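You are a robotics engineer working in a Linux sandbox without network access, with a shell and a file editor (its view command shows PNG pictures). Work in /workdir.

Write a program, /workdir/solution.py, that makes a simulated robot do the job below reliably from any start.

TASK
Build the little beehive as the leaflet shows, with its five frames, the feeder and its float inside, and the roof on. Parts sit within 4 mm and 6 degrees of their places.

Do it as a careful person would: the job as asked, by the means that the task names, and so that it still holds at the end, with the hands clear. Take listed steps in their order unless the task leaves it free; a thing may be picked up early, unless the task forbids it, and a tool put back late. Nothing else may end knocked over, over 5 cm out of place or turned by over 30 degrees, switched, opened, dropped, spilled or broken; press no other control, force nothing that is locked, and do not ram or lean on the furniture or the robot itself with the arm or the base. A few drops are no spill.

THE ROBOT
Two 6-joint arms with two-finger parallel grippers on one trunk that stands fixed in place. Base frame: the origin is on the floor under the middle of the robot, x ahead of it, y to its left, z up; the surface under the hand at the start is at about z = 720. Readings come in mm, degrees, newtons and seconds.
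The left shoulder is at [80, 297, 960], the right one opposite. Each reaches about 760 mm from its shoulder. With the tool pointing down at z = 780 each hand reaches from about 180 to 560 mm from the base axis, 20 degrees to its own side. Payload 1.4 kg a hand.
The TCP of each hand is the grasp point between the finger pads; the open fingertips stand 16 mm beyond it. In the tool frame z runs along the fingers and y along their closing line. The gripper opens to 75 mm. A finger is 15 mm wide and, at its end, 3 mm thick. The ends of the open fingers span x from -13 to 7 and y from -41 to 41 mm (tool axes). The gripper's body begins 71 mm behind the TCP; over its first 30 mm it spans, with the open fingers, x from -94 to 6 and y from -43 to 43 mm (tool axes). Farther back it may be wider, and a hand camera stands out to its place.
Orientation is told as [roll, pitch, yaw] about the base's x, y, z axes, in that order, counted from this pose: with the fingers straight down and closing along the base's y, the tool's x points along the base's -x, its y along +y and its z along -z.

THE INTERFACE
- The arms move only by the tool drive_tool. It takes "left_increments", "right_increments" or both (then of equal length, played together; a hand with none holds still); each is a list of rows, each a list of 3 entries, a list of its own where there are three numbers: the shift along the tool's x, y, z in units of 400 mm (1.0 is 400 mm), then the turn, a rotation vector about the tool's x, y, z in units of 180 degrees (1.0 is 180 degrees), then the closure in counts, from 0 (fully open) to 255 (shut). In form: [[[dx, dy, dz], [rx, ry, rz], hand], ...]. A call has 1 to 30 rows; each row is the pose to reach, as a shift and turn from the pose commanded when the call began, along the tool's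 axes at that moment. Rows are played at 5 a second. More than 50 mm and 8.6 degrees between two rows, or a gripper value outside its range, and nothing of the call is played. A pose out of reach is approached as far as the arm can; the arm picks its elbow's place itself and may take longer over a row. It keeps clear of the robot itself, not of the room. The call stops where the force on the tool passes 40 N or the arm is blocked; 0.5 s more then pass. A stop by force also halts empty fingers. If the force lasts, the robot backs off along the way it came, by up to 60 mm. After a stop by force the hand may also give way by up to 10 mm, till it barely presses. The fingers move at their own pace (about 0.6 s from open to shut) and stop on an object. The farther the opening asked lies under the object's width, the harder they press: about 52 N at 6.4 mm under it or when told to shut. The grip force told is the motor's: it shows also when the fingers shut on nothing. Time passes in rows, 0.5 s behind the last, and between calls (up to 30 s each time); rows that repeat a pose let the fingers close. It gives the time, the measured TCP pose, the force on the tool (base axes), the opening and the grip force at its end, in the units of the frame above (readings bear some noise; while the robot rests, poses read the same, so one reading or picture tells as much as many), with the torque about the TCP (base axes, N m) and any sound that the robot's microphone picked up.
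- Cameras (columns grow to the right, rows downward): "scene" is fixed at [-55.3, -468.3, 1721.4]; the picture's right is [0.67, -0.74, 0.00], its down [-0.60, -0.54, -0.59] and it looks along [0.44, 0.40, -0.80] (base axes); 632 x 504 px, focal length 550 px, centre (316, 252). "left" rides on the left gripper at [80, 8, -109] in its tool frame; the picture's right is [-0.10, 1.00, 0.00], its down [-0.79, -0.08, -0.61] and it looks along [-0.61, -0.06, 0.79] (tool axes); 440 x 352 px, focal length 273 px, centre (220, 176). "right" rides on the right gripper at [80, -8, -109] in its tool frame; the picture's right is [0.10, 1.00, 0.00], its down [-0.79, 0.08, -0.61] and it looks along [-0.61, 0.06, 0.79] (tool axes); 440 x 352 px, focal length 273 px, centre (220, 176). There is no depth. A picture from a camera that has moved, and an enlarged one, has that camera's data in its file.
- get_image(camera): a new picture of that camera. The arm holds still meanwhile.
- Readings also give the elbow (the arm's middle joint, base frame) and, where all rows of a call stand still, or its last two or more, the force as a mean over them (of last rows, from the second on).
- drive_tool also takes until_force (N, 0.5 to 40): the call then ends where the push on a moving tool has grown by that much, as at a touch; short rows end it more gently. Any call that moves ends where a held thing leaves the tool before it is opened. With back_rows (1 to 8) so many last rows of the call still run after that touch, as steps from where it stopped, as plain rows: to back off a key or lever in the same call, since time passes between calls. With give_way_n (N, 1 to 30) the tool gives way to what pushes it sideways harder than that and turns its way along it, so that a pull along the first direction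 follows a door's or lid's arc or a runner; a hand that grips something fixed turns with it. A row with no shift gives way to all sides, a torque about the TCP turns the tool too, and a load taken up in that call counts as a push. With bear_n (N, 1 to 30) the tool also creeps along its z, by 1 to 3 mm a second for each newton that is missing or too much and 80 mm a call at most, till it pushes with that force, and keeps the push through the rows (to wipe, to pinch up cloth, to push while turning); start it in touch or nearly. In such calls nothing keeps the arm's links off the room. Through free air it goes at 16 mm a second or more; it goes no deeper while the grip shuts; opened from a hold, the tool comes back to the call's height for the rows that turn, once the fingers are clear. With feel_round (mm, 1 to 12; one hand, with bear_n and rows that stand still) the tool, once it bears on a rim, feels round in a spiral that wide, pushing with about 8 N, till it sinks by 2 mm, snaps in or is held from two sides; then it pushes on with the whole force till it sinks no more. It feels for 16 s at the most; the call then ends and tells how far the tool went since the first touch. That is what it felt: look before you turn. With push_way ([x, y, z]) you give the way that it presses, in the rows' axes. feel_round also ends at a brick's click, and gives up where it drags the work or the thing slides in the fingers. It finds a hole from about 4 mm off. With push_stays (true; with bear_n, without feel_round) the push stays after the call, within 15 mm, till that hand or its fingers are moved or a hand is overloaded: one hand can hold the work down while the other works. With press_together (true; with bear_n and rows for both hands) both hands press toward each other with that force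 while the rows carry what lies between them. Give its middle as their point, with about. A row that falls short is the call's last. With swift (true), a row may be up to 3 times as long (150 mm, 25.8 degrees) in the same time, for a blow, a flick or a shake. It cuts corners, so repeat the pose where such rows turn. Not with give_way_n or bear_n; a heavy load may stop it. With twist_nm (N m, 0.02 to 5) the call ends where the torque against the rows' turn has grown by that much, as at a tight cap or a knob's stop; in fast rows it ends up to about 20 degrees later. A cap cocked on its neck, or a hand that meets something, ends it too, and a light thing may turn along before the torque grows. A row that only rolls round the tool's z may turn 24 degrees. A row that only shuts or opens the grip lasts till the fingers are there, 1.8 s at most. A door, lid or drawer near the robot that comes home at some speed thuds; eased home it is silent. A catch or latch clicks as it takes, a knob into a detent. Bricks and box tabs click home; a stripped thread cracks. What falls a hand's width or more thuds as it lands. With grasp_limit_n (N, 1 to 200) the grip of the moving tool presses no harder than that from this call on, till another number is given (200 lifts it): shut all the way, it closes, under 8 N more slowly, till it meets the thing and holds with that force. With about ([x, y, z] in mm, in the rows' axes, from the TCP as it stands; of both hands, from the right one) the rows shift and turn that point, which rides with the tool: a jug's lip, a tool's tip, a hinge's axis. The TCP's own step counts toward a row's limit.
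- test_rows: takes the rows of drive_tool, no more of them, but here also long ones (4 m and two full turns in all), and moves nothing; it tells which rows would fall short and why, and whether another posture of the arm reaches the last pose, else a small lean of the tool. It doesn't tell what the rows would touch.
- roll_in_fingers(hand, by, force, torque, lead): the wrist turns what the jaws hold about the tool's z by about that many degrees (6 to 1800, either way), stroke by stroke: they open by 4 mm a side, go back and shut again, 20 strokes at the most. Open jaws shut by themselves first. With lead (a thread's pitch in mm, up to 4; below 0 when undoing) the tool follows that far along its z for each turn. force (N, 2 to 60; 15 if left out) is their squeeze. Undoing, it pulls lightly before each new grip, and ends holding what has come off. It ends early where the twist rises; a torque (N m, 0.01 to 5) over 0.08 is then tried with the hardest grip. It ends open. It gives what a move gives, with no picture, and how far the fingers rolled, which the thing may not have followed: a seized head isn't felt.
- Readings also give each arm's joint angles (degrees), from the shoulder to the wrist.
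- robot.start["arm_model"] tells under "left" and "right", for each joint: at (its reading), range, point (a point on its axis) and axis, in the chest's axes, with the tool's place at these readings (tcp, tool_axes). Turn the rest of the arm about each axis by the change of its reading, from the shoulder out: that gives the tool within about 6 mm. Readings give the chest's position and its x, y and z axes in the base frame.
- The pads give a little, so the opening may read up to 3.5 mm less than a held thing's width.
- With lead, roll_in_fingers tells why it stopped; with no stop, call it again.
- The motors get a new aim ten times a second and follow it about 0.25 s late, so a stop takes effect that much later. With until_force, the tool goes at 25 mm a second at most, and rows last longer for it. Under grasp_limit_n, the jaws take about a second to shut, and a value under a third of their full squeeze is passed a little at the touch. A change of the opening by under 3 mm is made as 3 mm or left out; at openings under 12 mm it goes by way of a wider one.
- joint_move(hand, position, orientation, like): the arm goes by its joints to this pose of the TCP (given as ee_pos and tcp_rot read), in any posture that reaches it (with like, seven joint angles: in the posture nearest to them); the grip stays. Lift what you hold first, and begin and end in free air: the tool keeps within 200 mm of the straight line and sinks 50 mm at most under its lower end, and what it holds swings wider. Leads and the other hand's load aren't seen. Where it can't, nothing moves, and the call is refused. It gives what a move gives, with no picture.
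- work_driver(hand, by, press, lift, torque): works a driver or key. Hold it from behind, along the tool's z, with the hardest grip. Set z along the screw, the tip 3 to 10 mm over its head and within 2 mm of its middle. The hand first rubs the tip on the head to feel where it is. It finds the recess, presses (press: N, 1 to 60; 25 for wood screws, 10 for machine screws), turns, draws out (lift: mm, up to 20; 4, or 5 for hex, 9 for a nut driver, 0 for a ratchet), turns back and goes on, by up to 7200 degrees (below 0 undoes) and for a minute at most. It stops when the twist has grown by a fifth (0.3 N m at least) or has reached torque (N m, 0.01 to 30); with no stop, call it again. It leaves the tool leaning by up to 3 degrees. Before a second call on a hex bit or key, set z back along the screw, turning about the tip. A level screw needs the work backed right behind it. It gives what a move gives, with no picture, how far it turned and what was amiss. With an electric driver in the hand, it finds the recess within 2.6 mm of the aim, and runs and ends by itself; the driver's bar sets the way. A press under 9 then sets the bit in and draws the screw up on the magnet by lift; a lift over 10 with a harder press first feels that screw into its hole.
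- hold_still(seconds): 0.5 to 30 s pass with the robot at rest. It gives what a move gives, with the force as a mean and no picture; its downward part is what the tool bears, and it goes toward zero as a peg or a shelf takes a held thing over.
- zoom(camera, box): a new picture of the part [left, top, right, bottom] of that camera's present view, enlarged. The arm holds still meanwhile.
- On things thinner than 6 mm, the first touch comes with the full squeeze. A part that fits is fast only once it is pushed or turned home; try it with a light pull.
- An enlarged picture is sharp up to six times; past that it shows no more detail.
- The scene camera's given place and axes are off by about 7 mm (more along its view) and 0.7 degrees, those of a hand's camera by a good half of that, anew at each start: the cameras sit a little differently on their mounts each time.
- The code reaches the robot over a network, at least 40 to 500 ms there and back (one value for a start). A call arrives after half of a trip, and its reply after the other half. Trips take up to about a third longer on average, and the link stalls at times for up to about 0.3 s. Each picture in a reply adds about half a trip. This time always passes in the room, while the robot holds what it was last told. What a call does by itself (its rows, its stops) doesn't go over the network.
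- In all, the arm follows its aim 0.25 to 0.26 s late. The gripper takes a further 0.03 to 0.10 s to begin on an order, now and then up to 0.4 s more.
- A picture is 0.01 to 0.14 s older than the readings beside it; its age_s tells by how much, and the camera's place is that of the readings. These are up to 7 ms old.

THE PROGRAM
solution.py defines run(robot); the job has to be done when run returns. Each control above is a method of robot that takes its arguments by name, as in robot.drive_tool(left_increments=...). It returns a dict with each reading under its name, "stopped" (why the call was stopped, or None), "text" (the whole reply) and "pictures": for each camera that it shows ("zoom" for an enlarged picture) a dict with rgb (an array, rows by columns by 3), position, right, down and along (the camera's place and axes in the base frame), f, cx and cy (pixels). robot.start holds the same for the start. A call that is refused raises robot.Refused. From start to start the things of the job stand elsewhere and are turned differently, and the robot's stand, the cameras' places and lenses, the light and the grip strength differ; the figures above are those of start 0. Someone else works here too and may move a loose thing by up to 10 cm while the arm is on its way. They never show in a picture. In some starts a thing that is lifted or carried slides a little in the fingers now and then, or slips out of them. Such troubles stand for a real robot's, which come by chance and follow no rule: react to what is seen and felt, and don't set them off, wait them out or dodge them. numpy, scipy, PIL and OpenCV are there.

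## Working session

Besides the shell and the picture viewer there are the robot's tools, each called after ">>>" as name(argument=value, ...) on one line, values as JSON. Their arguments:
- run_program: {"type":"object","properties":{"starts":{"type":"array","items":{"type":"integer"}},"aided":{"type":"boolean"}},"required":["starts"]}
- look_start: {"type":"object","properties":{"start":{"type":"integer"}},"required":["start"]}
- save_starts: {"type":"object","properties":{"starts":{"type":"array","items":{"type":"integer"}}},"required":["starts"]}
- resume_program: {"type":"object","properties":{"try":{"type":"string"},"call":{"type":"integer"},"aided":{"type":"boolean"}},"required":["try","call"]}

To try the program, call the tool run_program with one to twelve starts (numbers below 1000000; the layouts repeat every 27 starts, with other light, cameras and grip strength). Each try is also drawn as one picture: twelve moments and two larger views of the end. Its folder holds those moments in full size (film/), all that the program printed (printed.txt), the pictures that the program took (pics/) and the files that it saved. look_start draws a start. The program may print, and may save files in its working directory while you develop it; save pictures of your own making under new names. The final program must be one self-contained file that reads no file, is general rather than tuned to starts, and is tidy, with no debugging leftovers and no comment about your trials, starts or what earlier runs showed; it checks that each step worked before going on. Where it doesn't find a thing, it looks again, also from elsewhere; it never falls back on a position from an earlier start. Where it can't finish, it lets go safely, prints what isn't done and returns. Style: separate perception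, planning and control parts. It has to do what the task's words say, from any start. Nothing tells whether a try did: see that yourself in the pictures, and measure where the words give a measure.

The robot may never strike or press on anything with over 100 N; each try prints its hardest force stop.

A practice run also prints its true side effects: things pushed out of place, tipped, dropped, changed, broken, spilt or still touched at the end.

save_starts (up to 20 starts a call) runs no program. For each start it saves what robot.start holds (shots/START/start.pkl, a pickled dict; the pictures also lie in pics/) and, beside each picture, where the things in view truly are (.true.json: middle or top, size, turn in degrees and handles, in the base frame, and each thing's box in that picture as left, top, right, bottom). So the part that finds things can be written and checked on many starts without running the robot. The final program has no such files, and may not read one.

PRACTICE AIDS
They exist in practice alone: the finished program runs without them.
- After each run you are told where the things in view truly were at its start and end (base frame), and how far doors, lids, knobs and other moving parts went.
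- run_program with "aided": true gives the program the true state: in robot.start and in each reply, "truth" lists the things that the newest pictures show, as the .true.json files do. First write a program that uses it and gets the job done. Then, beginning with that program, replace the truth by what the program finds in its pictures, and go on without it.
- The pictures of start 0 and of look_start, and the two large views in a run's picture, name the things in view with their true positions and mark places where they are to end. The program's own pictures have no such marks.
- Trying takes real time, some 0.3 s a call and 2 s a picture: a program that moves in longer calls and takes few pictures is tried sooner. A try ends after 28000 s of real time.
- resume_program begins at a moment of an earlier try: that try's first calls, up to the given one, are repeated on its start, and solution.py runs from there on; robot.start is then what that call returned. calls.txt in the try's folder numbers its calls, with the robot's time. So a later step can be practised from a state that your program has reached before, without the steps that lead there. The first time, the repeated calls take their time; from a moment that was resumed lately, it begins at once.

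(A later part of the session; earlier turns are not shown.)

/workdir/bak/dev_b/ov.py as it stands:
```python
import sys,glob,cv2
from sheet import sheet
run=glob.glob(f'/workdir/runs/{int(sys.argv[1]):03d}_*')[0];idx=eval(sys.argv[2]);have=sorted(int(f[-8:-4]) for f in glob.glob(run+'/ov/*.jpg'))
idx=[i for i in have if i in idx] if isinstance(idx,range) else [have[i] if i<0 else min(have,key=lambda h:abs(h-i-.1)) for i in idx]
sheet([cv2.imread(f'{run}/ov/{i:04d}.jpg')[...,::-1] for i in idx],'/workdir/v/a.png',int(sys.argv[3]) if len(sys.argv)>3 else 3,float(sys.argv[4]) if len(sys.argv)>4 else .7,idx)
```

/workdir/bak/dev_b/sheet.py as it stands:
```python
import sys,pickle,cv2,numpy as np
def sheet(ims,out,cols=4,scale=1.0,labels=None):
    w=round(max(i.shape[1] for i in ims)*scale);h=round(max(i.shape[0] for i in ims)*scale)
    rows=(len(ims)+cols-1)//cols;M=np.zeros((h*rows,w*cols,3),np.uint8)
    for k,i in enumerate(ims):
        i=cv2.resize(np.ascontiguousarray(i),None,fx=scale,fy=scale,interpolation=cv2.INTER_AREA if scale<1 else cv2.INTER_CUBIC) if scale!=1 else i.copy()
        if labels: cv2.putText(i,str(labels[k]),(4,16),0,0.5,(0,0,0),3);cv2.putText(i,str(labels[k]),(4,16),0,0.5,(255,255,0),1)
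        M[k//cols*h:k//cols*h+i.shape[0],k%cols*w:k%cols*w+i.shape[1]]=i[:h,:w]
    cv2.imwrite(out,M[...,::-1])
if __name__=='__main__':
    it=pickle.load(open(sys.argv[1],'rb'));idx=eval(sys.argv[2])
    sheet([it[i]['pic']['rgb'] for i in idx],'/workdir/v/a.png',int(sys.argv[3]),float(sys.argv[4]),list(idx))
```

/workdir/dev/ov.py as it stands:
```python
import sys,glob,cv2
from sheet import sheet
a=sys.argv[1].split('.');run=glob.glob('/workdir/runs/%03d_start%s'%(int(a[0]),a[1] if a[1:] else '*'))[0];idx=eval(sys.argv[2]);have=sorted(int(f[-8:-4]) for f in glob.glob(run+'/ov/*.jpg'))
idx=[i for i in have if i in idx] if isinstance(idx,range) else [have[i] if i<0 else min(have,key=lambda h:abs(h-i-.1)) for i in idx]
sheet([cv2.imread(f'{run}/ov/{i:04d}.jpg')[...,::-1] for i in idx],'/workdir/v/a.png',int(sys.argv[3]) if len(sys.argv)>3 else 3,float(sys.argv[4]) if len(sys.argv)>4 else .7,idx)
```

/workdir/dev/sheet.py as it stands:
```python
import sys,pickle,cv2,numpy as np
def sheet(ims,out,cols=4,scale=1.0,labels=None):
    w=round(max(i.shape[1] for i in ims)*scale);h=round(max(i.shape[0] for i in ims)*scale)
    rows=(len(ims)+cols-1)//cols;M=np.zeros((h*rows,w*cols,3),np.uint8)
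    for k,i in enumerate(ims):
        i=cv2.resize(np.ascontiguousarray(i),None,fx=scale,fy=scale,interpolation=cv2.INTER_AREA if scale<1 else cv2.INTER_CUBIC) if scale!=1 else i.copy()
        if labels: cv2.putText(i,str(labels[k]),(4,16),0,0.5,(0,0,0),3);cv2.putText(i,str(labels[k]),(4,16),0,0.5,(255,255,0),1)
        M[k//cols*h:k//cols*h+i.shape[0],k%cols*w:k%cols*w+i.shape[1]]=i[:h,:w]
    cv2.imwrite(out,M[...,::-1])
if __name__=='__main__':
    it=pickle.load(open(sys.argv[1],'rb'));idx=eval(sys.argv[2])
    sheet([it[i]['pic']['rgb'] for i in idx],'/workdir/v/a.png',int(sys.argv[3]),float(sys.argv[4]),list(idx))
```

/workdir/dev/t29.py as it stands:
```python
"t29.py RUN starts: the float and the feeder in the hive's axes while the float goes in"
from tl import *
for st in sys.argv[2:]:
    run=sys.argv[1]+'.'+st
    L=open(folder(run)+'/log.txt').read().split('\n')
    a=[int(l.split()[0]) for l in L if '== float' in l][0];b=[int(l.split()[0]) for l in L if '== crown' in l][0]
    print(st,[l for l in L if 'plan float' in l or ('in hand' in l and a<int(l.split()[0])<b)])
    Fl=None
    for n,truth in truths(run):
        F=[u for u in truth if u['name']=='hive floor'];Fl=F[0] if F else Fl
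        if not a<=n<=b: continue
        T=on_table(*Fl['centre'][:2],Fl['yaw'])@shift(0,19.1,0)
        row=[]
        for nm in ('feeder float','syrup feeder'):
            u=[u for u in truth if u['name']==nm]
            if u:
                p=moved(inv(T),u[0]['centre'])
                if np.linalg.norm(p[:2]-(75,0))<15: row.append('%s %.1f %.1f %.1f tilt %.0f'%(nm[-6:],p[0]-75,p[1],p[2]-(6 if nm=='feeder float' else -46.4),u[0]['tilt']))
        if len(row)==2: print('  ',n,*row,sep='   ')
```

```bash
cd /workdir; awk '$1>=645 && $1<=690' runs/041_start113/log.txt | cut -c1-200; cd dev; OMP_NUM_THREADS=1 python3 t29.py 41 108 109 110 111 112 113 114 116 117 119 121 | cut -c1-150; OMP_NUM_THREADS=1 python3 ov.py 41.113 "range(676,689)" 4 0.6
```

```text
652 align 0.4 0.3 -0.6 0.0 0.0 0.0 0.16
655 pushed -0.5 0.9 67.6 0.1 0.2 0.0
658 align 0.3 -0.2 -0.1 0.0 0.0 0.1 0.15
661 pushed 0.3 0.0 2.3 -0.0 -0.1 0.1
664 down 0.7 -0.0 0.6 -0.1 -0.2 0.1
668 choose feeder 0.74/312 0.74/313
668 placed 0.1 -0.0 0.4 -0.1 -0.0 -0.2
668 TRUE feeder 0.2 -0.1 0.2 0.0 0.0
668 == float t=1329
668 plan float right 3
675 reach float -0.2 -1.3 -0.8 -0.1 0.1 -0.0
678 in hand 10.8 0.4 -0.1 -1.2 0.1 0.1 -0.2
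685 align 0.4 -0.4 1.2 -0.2 0.1 0.1 1.64
688 choose float 0.61/28 0.33/68
688 placed 3.6 -2.0 1.7 -0.2 0.0 -0.2
688 PRINT the float stays 4.4 mm and 0.3 degrees from its place
688 TRUE float -0.8 0.2 -0.0 0.0 0.0
688 PRINT the float stays 4.4 mm and 0.3 degrees from its place
688 == crown board t=1367
688 site 1 318.7 -4.7 -163.9 []
688 plan crown board left 14
690 watch right 0.38 best 0.37 scene 1.46
108 ['691 plan float right 8', '701 in hand 10.8 -0.8 0.1 0.6 0.0 0.1 -0.0']
     706    float 1.1 1.1 143.0 tilt 0   feeder -0.1 0.4 120.4 tilt 0
     710    float -2.0 0.8 119.0 tilt 0   feeder -0.1 0.4 120.4 tilt 0
     714    float -1.8 1.8 118.0 tilt 0   feeder -0.1 0.4 120.4 tilt 0
     718    float -0.8 1.6 117.0 tilt 0   feeder -0.1 0.4 120.4 tilt 0
     722    float -1.0 0.6 32.0 tilt 0   feeder -0.1 0.4 120.4 tilt 0
109 ['645 plan float right 52', '657 in hand 10.7 -0.5 0.1 -0.4 0.1 -0.1 0.2']
     663    float -2.2 3.4 143.0 tilt 1   feeder -1.7 -0.7 120.4 tilt 0
     667    float -0.5 1.2 119.0 tilt 1   feeder -1.7 -0.7 120.4 tilt 0
     671    float 0.5 1.1 32.0 tilt 0   feeder -1.7 -0.7 120.4 tilt 0
110 ['604 plan float right 8', '616 in hand 10.7 0.8 -0.1 -0.1 -0.0 0.1 -0.0']
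     621    float 0.2 0.9 139.0 tilt 1   feeder 0.2 -1.3 120.4 tilt 0
     625    float -0.3 0.1 121.0 tilt 1   feeder 0.2 -1.3 120.4 tilt 0
     629    float -1.1 0.5 119.0 tilt 1   feeder 0.2 -1.3 120.4 tilt 0
     633    float -1.6 -0.4 32.0 tilt 0   feeder 0.2 -1.3 120.4 tilt 0
111 ['643 plan float right 41', '655 in hand 10.9 0.8 0.1 0.7 0.0 -0.4 -0.0', '688 in hand 13.0 -2.2 -0.0 1.1 -0.1 0.2 0.2']
     659    float 0.1 -1.3 141.0 tilt 0   feeder -0.4 -2.1 120.4 tilt 0
     662    float 1.2 -5.3 120.0 tilt 2   feeder -0.4 -2.1 120.4 tilt 0
     665    float -0.9 -3.0 116.0 tilt 2   feeder -0.4 -2.1 120.4 tilt 0
     668    float 0.9 -1.7 115.0 tilt 2   feeder -4.9 -1.9 121.4 tilt 6
     671    float -1.8 -2.5 32.0 tilt 0   feeder -2.2 -1.2 120.4 tilt 0
     674    float -1.8 -2.5 32.0 tilt 0   feeder -2.2 -1.2 120.4 tilt 0
     677    float -1.8 -2.5 32.0 tilt 0   feeder -2.2 -1.2 120.4 tilt 0
     682    float -1.8 -2.5 32.0 tilt 0   feeder -2.2 -1.2 120.4 tilt 0
     685    float -1.8 -2.5 32.0 tilt 0   feeder -2.2 -1.2 120.4 tilt 0
     688    float -1.8 -2.5 32.0 tilt 0   feeder -2.2 -1.2 120.4 tilt 0
     693    float -1.8 -2.5 32.0 tilt 0   feeder -2.2 -1.2 120.4 tilt 0
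     696    float -1.8 -2.5 32.0 tilt 0   feeder -2.2 -1.2 120.4 tilt 0
     699    float -1.8 -2.5 32.0 tilt 0   feeder -2.2 -1.2 120.4 tilt 0
     702    float -1.8 -2.5 32.0 tilt 0   feeder -2.2 -1.2 120.4 tilt 0
     705    float -1.8 -2.5 32.0 tilt 0   feeder -2.2 -1.2 120.4 tilt 0
     708    float -1.8 -2.5 32.0 tilt 0   feeder -2.2 -1.2 120.4 tilt 0
     711    float -1.8 -2.5 32.0 tilt 0   feeder -1.7 -0.3 120.4 tilt 0
     714    float -1.8 -2.5 32.0 tilt 0   feeder -2.2 -1.2 120.4 tilt 0
     717    float -1.4 -3.9 32.0 tilt 0   feeder -1.3 -1.6 121.4 tilt 0
     720    float -0.9 -3.0 32.0 tilt 0   feeder -1.3 -1.6 120.4 tilt 0
     723    float -0.9 -3.0 32.0 tilt 0   feeder -0.8 -0.8 120.4 tilt 0
     726    float -0.9 -3.0 32.0 tilt 0   feeder -0.8 -0.8 120.4 tilt 0
     729    float -0.9 -3.0 32.0 tilt 0   feeder -0.8 -0.8 120.4 tilt 0
     733    float -0.9 -3.0 32.0 tilt 0   feeder -0.8 -0.8 120.4 tilt 0
112 ['541 plan float left 15', '552 in hand 10.6 -1.0 0.1 -0.9 -0.0 0.4 0.1']
     558    float 0.8 0.2 144.0 tilt 1   feeder -0.2 0.2 121.4 tilt 0
     562    float -0.2 0.2 119.0 tilt 0   feeder -0.2 0.2 121.4 tilt 0
     566    float -1.2 1.1 32.0 tilt 0   feeder -0.2 0.2 121.4 tilt 0
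113 ['668 plan float right 3', '678 in hand 10.8 0.4 -0.1 -1.2 0.1 0.1 -0.2']
     682    float 0.2 -0.1 145.0 tilt 0   feeder 0.2 -0.1 120.4 tilt 0
     685    float -0.8 0.2 121.0 tilt 0   feeder 0.2 -0.1 120.4 tilt 0
     688    float -0.8 0.2 32.0 tilt 0   feeder 0.2 -0.1 120.4 tilt 0
114 ['750 plan float left 29', '767 in hand 10.9 -0.8 0.1 0.2 -0.1 -0.1 0.2']
     771    float 0.8 1.2 142.0 tilt 1   feeder -0.1 -0.8 120.4 tilt 0
     774    float -1.1 -0.9 120.0 tilt 1   feeder -0.1 -0.8 120.4 tilt 0
     777    float -1.1 -0.9 121.0 tilt 1   feeder -0.1 -0.8 120.4 tilt 0
     780    float -0.2 1.2 120.0 tilt 2   feeder -0.1 -0.8 120.4 tilt 0
     783    float -0.2 0.2 32.0 tilt 0   feeder -0.1 -0.8 120.4 tilt 0
116 ['761 in hand 10.8 -3.5 -0.9 -6.3 -0.2 3.8 0.3', '767 plan float right 6', '778 in hand 10.8 0.4 0.1 -0.9 0.1 0.1 0.1']
     783    float 1.0 0.7 142.0 tilt 1   feeder -1.0 0.4 120.4 tilt 0
     787    float -0.0 0.5 121.0 tilt 0   feeder -1.0 0.4 120.4 tilt 0
     791    float 0.1 -0.5 118.0 tilt 1   feeder -1.0 0.4 120.4 tilt 0
     795    float -0.9 -0.6 120.0 tilt 1   feeder -1.0 0.4 120.4 tilt 0
     799    float -1.8 -0.7 32.0 tilt 0   feeder -1.0 0.4 120.4 tilt 0
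     804    float -1.8 -0.7 32.0 tilt 0   feeder -1.0 0.4 120.4 tilt 0
117 ['627 plan float left 17', '638 in hand 10.8 1.6 -0.1 0.7 -0.0 -0.1 -0.0']
     643    float 0.1 -0.1 143.0 tilt 1   feeder -0.9 -0.2 120.4 tilt 0
     647    float 1.1 -0.1 120.0 tilt 0   feeder -0.9 -0.2 120.4 tilt 0
     651    float 0.2 -1.1 118.0 tilt 0   feeder -0.9 -0.2 120.4 tilt 0
     655    float 0.1 -0.1 32.0 tilt 0   feeder -0.9 -0.2 120.4 tilt 0
119 ['696 plan float right 8', '706 in hand 10.5 0.6 0.1 -0.7 -0.1 0.2 -0.1']
     711    float -0.2 -0.6 141.0 tilt 0   feeder -1.4 -1.2 120.4 tilt 0
     715    float -2.0 0.1 118.0 tilt 0   feeder -1.4 -1.2 120.4 tilt 0
     719    float -1.7 1.0 119.0 tilt 0   feeder -1.4 -1.2 120.4 tilt 0
     723    float -0.8 0.7 32.0 tilt 0   feeder -1.4 -1.2 120.4 tilt 0
121 ['596 plan float right 8', '606 in hand 10.7 0.6 0.1 0.2 0.1 -0.0 -0.0']
     611    float -0.7 0.8 145.0 tilt 1   feeder -0.8 1.8 121.4 tilt 0
     615    float -0.7 0.8 118.0 tilt 1   feeder -0.8 1.8 121.4 tilt 0
     619    float 0.2 1.9 32.0 tilt 0   feeder -0.8 1.8 121.4 tilt 0
```

View /workdir/v/a.png

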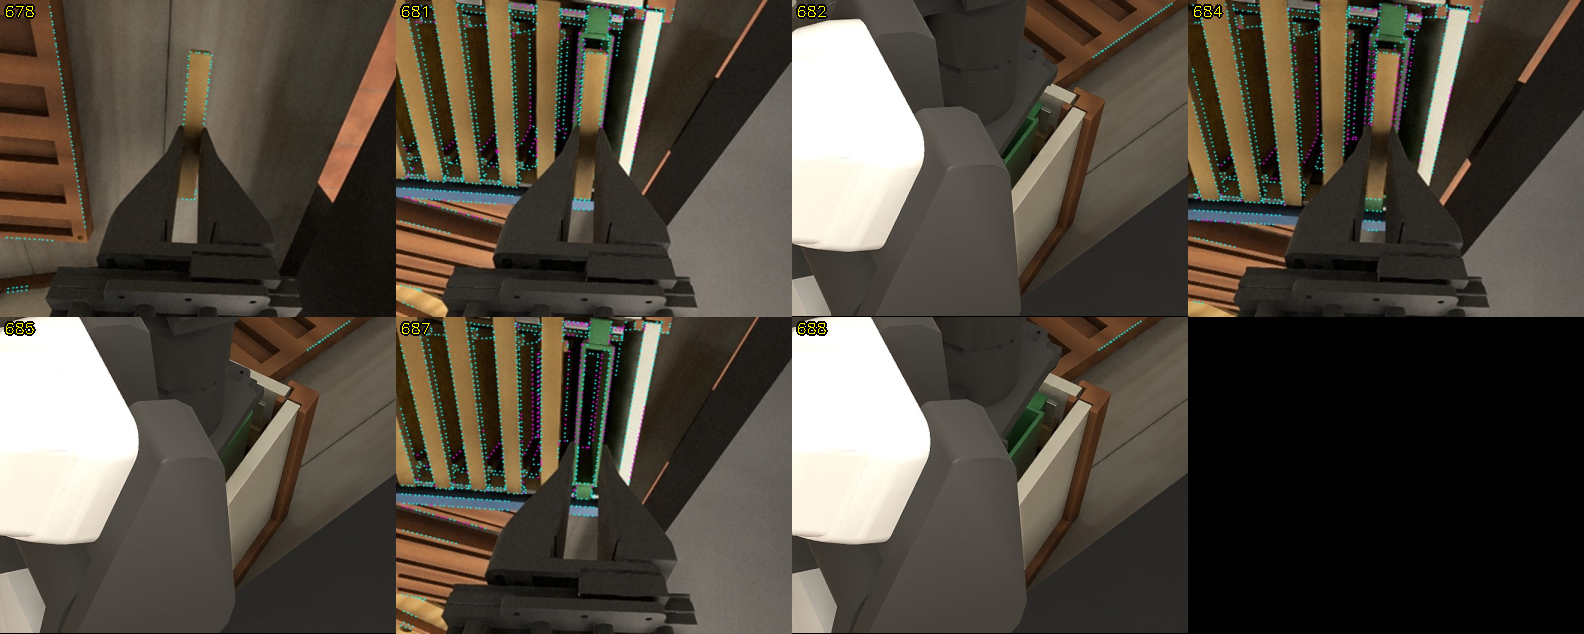

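```bash
cd /workdir; wc -l src/*.py; cat solution.py; cat src/mc_build.py
```

```text
   159 src/m1_base.py
   197 src/m2_shapes.py
   246 src/m3_belief.py
   263 src/m4_track.py
   251 src/m5_search.py
   190 src/m6_plan.py
   189 src/m7_steps.py
   200 src/m8_site.py
   133 src/m9_hand.py
   119 src/ma_scout.py
   296 src/mb_handle.py
   331 src/mc_build.py
  2574 total
import sys; sys.path.insert(0,'/workdir/dev')
from lab import *
def run(robot): main(robot)
from mb_handle import *

# ======================================================================================
# Control 4: the job
# ======================================================================================


class Builder:
    def __init__(self, robot):
        self.belief = Belief(robot.start)
        self.eyes = Eyes(robot, self.belief)
        self.hands = {side: Hand(robot, self.belief, side) for side in SIDES}
        self.scout = Scout(self.belief, self.eyes, self.hands)
        self.handler = Handler(self.belief, self.eyes, self.scout)
        self.things, self.floor = self.belief.things, self.belief.things["floor"]
        self.placed = {}  # for each part in the hive: its place, the way round that it was set in
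        self.homes = {}  # for each part taken: its parent and local pose when it last stood outside the hive
        self.failed = []  # the transfers that came to nothing in this step
        self.shunned = {step.name: [] for step in STEPS}

    # ---- setting a part in

    def target(self, step, pose):
        """Where a pose of the plan (hive axes) truly lies, given how the guides of this step sit in the hive."""
        if not step.guides:
            return self.floor.pose @ pose
        plans = np.array([self.placed[name] for name in step.guides])
        actual = [inv(self.floor.pose) @ self.things[name].pose @ inv(plan) for name, plan in zip(step.guides, plans)]
        if len(actual) == 1:
            guided = actual[0] @ pose
        else:
            lugs = np.array([[pose[0, 3], plan[1, 3], pose[2, 3]] for plan in plans])
            back, front = (moved(T, lug) - lug for T, lug in zip(actual, lugs))
            skew = np.arctan2(front[0] - back[0], lugs[0, 1] - lugs[1, 1]) / DEG
            guided = shift(*(back + front) * (0.5, 0, 0.5)) @ pose @ turn("z", skew)
        return self.floor.pose @ shift(*np.clip((pose - guided)[:2, 3], -step.leeway, step.leeway)) @ guided

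    def offset(self, step):
        """How far (mm, degrees) a part is from its place."""
        thing = self.things[step.name]
        if step.name not in self.placed or thing.lost or self.floor not in thing.line:
            return np.inf, np.inf
        place, middle = self.floor.pose @ self.placed[step.name], shift(*thing.shape.middle)
        if step.name == "cork":
            return gap(place @ middle, thing.pose @ middle)[0], np.arccos(min(thing.pose[2, 2], 1)) / DEG
        distance, angle = gap(place @ middle, thing.pose @ middle)
        return distance, angle - 4 * (KIND[step.name] == "runner")  # a runner that leans is righted before the frames go in

    def unsettle(self, share):
        """The parts in the hive may have shifted by this share of their play, and the long walls with all that hangs between them."""
        parts = [self.things[name] for name in self.placed if self.floor in self.things[name].line]
        for part in parts:
            self.belief.loosen(part, share * spread(*PLAY[KIND[part.name]]))
        sliding = [part for part in parts if KIND[part.name] in ("back wall", "front wall", "frame", "feeder")]
        self.belief.loosen_alike(sliding, share * self.floor.pose[:3, 0])

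    def plan(self, step):
        thing = self.things[step.name]
        spins = step.spins
        if self.floor in thing.line:
            spins = np.array([min(spins, key=lambda spin: gap(self.floor.pose @ step.entry @ spin, thing.pose)[1])])
        plan = plan_transfer(self.belief, thing, step.grips, self.floor.pose @ step.entry @ spins, np.zeros(len(spins)), step.stroke, self.failed)
        return plan, plan and spins[plan.target]

    def take(self, thing, plan, stage=None):
        """Has the other hand make way, and takes a thing as planned."""
        way = plan.way[::max(1, len(plan.way) // 8)] + plan.way[-1:]
        keep_off = [part for tool in way for part in arm_shapes(plan.side, tool, 40) + [(thing.shape, tool @ inv(plan.held))]]
        self.handler.clear_for(plan.side, keep_off, stage)
        if self.floor not in thing.line:
            self.homes[thing] = thing.parent, thing.local
        self.failed.append(plan)
        self.handler.take(self.hands[plan.side], thing, plan)
        if stage is not None and self.handler.watcher is None:
            self.handler.clear_for(plan.side, keep_off, stage)

    def right_block(self, hand):
        """Pushes the top of the leaning block toward the wall with the shut fingertips, so that it drops home."""
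        tips = inv(self.floor.pose) @ hand.pose @ shift(0, 0, 16)

        def at(y, z):
            return self.floor.pose @ shift(-tips[0, 3], y - tips[1, 3], z - tips[2, 3]) @ tips @ shift(0, 0, -16)

        hand.grip(0)
        hand.move((at(-115, 62), hand.SLOW))
        hand.learn(0.7)
        hand.move((at(-115, 60), hand.SLOW), (at(-113, 42), hand.SLOW), (at(-99, 42), hand.CREEP), (at(-108, 44), hand.CREEP),
                  (at(-112, 85), hand.SLOW), jolt=0.1)

    def leans(self, step, cameras, in_doubt):
        """Whether pictures show a runner leaning away from its wall, as far as its slot lets it."""
        runner = self.things[step.name]
        upright = inv(runner.parent.pose) @ self.target(step, self.placed[step.name])
        upright[0, 3] = runner.local[0, 3]
        leaning = upright @ turn("x", 5.5 * np.sign(step.place[1, 3] * self.placed[step.name][1, 1]))
        guesses = [(runner.parent, pose, spread(*PLAY["runner"])) for pose in (upright, leaning)[::-1 if in_doubt else 1]]
        self.eyes.choose([self.eyes.take(camera, surrounds(runner, 35)) for camera in cameras], runner, guesses)
        log("lean", step.name, "%.1f" % gap(upright, runner.local)[1])
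        return gap(upright, runner.local)[1] > 2.8

    def right_runner(self, step):
        """Pushes a leaning runner upright with the shut fingertips."""
        runner, cameras = self.things[step.name], (*SIDES, "scene")
        for attempt in range(3):
            if not self.leans(step, cameras, in_doubt=attempt == 0):
                return
            options = [(cost - ease(slack), side, grip) for side, *free in grasps_at_hand(self.belief, runner, BESIDE_RUNNER)
                       for grip, slack, cost in zip(*free)]
            if not options:
                return
            _, side, grip = min(options)
            hand, tool, cameras = self.hands[side], BESIDE_RUNNER.held[grip], (side, "scene")
            self.handler.clear_for(side, ())
            self.handler.reach(hand, runner, tool, BESIDE_RUNNER)
            pushed = self.target(step, self.placed[step.name]) @ shift(0, -np.sign(tool[1, 3]) * RUNNER_GAP, 0) @ tool
            hand.move((pushed, (1.5, 1.5)), (pushed, hand.CREEP), (lifted(runner.pose @ tool, 3), hand.CREEP), (lifted(pushed, HOVER), hand.SLOW))

    def creep(self, step):
        """How far a step's guides have crept along the hive."""
        return np.mean([(inv(self.floor.pose) @ self.things[name].pose)[0, 3] for name in step.guides])

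    def centre_runners(self, hand, step, berth):
        """Draws the runners, and the long walls with them, back to the hive's middle by the held part that hangs in them."""
        way = -np.sign(self.creep(step))
        for _ in range(4):
            raised = lifted(berth.entry(), 2.5) @ inv(hand.load.local)
            hand.move((shift(*(way - self.creep(step)) * self.floor.pose[:3, 0]) @ raised, hand.CREEP), jolt=0.1)
            hand.learn(0.7)
            self.unsettle(0.7)
            self.handler.look(hand, berth, 0.1)
            log("crept", "%.1f" % self.creep(step), tw(inv(self.floor.pose @ step.place) @ hand.load.pose))
            if way * self.creep(step) > -0.7:
                break
        self.handler.align(hand, berth, 1, 1.2)
        self.handler.seat(hand, berth)

    def check_place(self, hand, step, released):
        """Looks whether a part has come to rest in its seat, or where it was let go (hive axes)."""
        thing, play = self.things[step.name], spread(*PLAY[KIND[step.name]])
        parent = self.things[step.guides[0]] if len(step.guides) == 1 and step.name != "roof" else self.floor
        seat = self.target(step, self.placed[step.name])
        seat = seat @ step_within(twist_of(inv(seat) @ self.floor.pose @ released), play)
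        self.eyes.loosen(self.floor, 0.1)
        self.unsettle(0.4)
        self.handler.refind(hand, thing, [(parent, inv(parent.pose) @ seat, play), (self.floor, released, spread(2, 3))], step.name == "float")
        log("placed", tw(inv(self.floor.pose @ self.placed[step.name]) @ thing.pose))

    def install(self, step):
        thing = self.things[step.name]
        plan, spin = self.plan(step)
        if plan is None:
            self.shunned[step.name].append(self.floor.pose)
            raise NoWay(f"no way to bring the {step.name} to its place")
        self.unsettle(0.4)
        log("plan", step.name, plan.side, plan.grip)
        hand = self.hands[plan.side]
        berth = Berth(self.floor, lambda: self.target(step, step.entry) @ spin, step.stroke, step.rims, step.entry is step.place)
        moments = [lifted(berth.entry(), rim) for rim, _ in step.rims[:1]] + [berth.entry()]
        self.take(thing, plan, Stage(self.belief, plan.side, thing, plan.held, moments, step.grips.width))
        self.handler.set_down(hand, berth)
        if len(step.guides) == 2 and abs(self.creep(step)) > 1.4:
            self.centre_runners(hand, step, berth)
        if KIND[step.name] == "runner":
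            self.handler.let_go(hand, self.floor, 11, shift(*-4.5 * np.sign(step.place[1, 3]) * self.floor.pose[:3, 1]))
        else:
            self.handler.let_go(hand, self.floor, 5 if step.name in ("entrance block", "float") else 10)
        self.placed[step.name], released = step.place @ spin, thing.local
        if step.name != "entrance block":
            return self.check_place(hand, step, released)
        for _ in range(3):
            self.right_block(hand)
            self.check_place(hand, step, released)
            if not 4 < self.offset(step)[1] < 35:
                return

    # ---- making room

    def set_aside(self, step, path):
        thing, grips = self.things[step.name], ROUGH_GRIPS[step.name]
        spots, costs = spots_aside(self.belief, step, path)
        plan = plan_transfer(self.belief, thing, grips, spots, costs, HOVER, self.failed)
        if plan is None:
            self.shunned[step.name].append(self.floor.pose)
            raise NoWay(f"no way to set the {step.name} aside")
        log("aside", step.name, plan.side, plan.grip, spots[plan.target][:2, 3])
        self.take(thing, plan)
        self.handler.set_on_bench(self.hands[plan.side], spots[plan.target], grips.opening - grips.width)
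        self.failed.pop()

    def slide(self, step, path):
        """Slides the hive along a path to a step's site, with a new grip wherever the arm's reach ends."""
        while len(path) > 1:
            plan = plan_slide(self.belief, path)
            if plan is None:
                self.shunned[step.name].append(path[-1])
                raise NoWay("no way to slide the hive")
            side, handle, grips, grasp, reach = plan
            hand = self.hands[side]
            self.handler.clear_for(side, ())
            self.handler.grasp(hand, handle, inv(handle.pose) @ self.floor.pose @ grasp, grips)
            grasp = inv(self.floor.pose) @ hand.pose
            hand.move(*((T @ grasp, (8, 2.5)) for T in path[1:reach]), jolt=0.1)
            self.handler.stand(self.floor, hand.pose @ inv(grasp), 0.6)
            self.unsettle(1.0)
            hand.grip(grips.opening)
            hand.rise(HOVER)
            self.handler.sight(hand, self.floor)
            log("slid", handle.name, tw(inv(path[reach - 1]) @ self.floor.pose))
            path = path[reach - 1:]

    def is_easy(self, step):
        plan = self.plan(step)[0]
        return plan is not None and self.belief.arms[plan.side].slack(np.array(plan.way[-2:])).min() > 6

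    def prepare(self, steps):
        """Moves the hive and small parts as needed for the first of these steps and those after it."""
        if steps[0].name in (STEPS[0].name, "crown board") or not self.is_easy(steps[0]):
            path, aside = Sites(self.belief, self.shunned).choose(steps)
            log("site", len(path), np.r_[path[-1][:2, 3], yaw_of(path[-1])], [a.name for a in aside])
            for step in steps:
                if self.things[step.name] in aside:
                    self.set_aside(step, path)
            self.slide(steps[0], path)
            if steps[0].name in ROUGH_GRIPS and not self.is_easy(steps[0]):
                self.set_aside(steps[0], self.floor.pose[None])

    # ---- when something goes wrong

    def put_back(self, hand):
        """Returns the load to its rack, or to where it lay on the bench."""
        rack, local = self.homes[hand.load]
        if rack is None:
            return self.handler.set_on_bench(hand, local, 14)
        slot, depth = shift(0, local[1, 3], RACK_SEAT) @ turn("z", 180 * (local[0, 0] < 0)), rack.shape.bounds[1, 2] - RACK_SEAT
        self.handler.set_down(hand, Berth(rack, lambda: rack.pose @ slot, depth + 16, [(depth, 1)]))
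        self.handler.let_go(hand, rack, 10)

    def find_dropped(self, hand):
        """Looks for the load that has slipped out: in its place or caught above it, back in its rack, or on the bench below."""
        thing, hand.load = hand.load, None
        step, (rack, local) = STEP[thing.name], self.homes[thing]
        self.belief.attach(thing, None)
        hand.rise(20)
        spin = min(step.spins, key=lambda spin: gap(self.floor.pose @ step.place @ spin, thing.pose)[1])
        away = np.linalg.norm((thing.pose - self.floor.pose @ step.place)[:2, 3])
        guesses, dark = [], thing.name == "float" and away < 8
        if away < 130:
            self.placed[step.name] = step.place @ spin
            stops = [step.place] + [lifted(step.entry, rim) for rim, _ in step.rims or [(3, 0)]]
            guesses += [(self.floor, stop @ spin, spread(3, 3)) for stop in stops]
        if rack is not None:
            guesses += [(rack, local @ shift(0, 0, abs(tilt)) @ turn("y", tilt), spread(3, 3)) for tilt in (0, 6, -6)]
        elif not dark:
            guesses += [(None, on_table(*thing.pose[:2, 3], yaw_of(thing.pose)), self.eyes.NUDGE + self.eyes.LEVEL)]
        self.belief.put(thing, *guesses[0])
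        self.handler.refind(hand, thing, guesses, dark)
        log("NOTE refound", thing.name, thing.parent and thing.parent.name, tw(thing.local))

    def recover(self, trouble):
        """Leaves both hands empty and clear, and every part found."""
        for hand in self.hands.values():
            if hand.load is not None and not isinstance(trouble, Dropped):
                try:
                    self.put_back(hand)
                except Dropped:
                    self.find_dropped(hand)
            elif hand.load is not None:
                self.find_dropped(hand)
            elif hand.pose[2, 3] < TABLE + POST_TOP + 20:
                if hand.closure == 255 and hand.opening > 2:
                    hand.grip(hand.opening + 10)
                hand.rise(HOVER)
                hand.learn(1.0)

    # ---- the steps in their order

    def do(self, step):
        """Sets a part in, again and again if need be, till it is seen to sit in its place."""
        self.failed = []
        for attempt in range(7):
            distance, angle = self.offset(step)
            if distance < (step.within if attempt < 3 else 3.8) and angle < 4.8:
                return
            try:
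                if self.floor not in self.things[step.name].line:
                    self.prepare([later for later in STEPS[STEPS.index(step):] if self.floor not in self.things[later.name].line])
                elif distance < 6 and self.plan(step)[0] is None:
                    break
                if step.name == "frame 1":
                    for name in step.guides:
                        self.right_runner(STEP[name])
                self.install(step)
                self.failed.clear()
            except Lost:
                raise
            except Trouble as trouble:
                print(trouble)
                if isinstance(trouble, (Moved, Dropped, Blocked)):
                    del self.failed[-1:]
                self.scout.elbow_room += 20 * isinstance(trouble, Blocked)
                self.recover(trouble)
        distance, angle = self.offset(step)
        if distance > 6 or angle > 9:
            raise Trouble(f"the {step.name} isn't in its place")
        print(f"the {step.name} stays {distance:.1f} mm and {angle:.1f} degrees from its place")

    def build(self):
        self.scout.survey()
        for step in ORDER:
            self.do(step)

    def leave(self):
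        """Leaves both hands empty and clear of the work, as far as that can be done."""
        for side, hand in self.hands.items():
            try:
                if hand.load is not None:
                    self.handler.lay_down(hand)
                hand.rise(HOVER)
                self.scout.park(side)
            except Trouble as trouble:
                print(trouble)


def run(robot):
    builder = Builder(robot)
    try:
        builder.build()
        print("the hive is built; mm from their places:", ", ".join(f"{step.name}: {builder.offset(step)[0]:.1f}" for step in STEPS))
    except (Trouble, robot.Refused, np.linalg.LinAlgError) as trouble:
        print(f"giving up, {trouble}; not done:", ", ".join(step.name for step in STEPS if builder.offset(step)[0] > 4))
    builder.leave()
```

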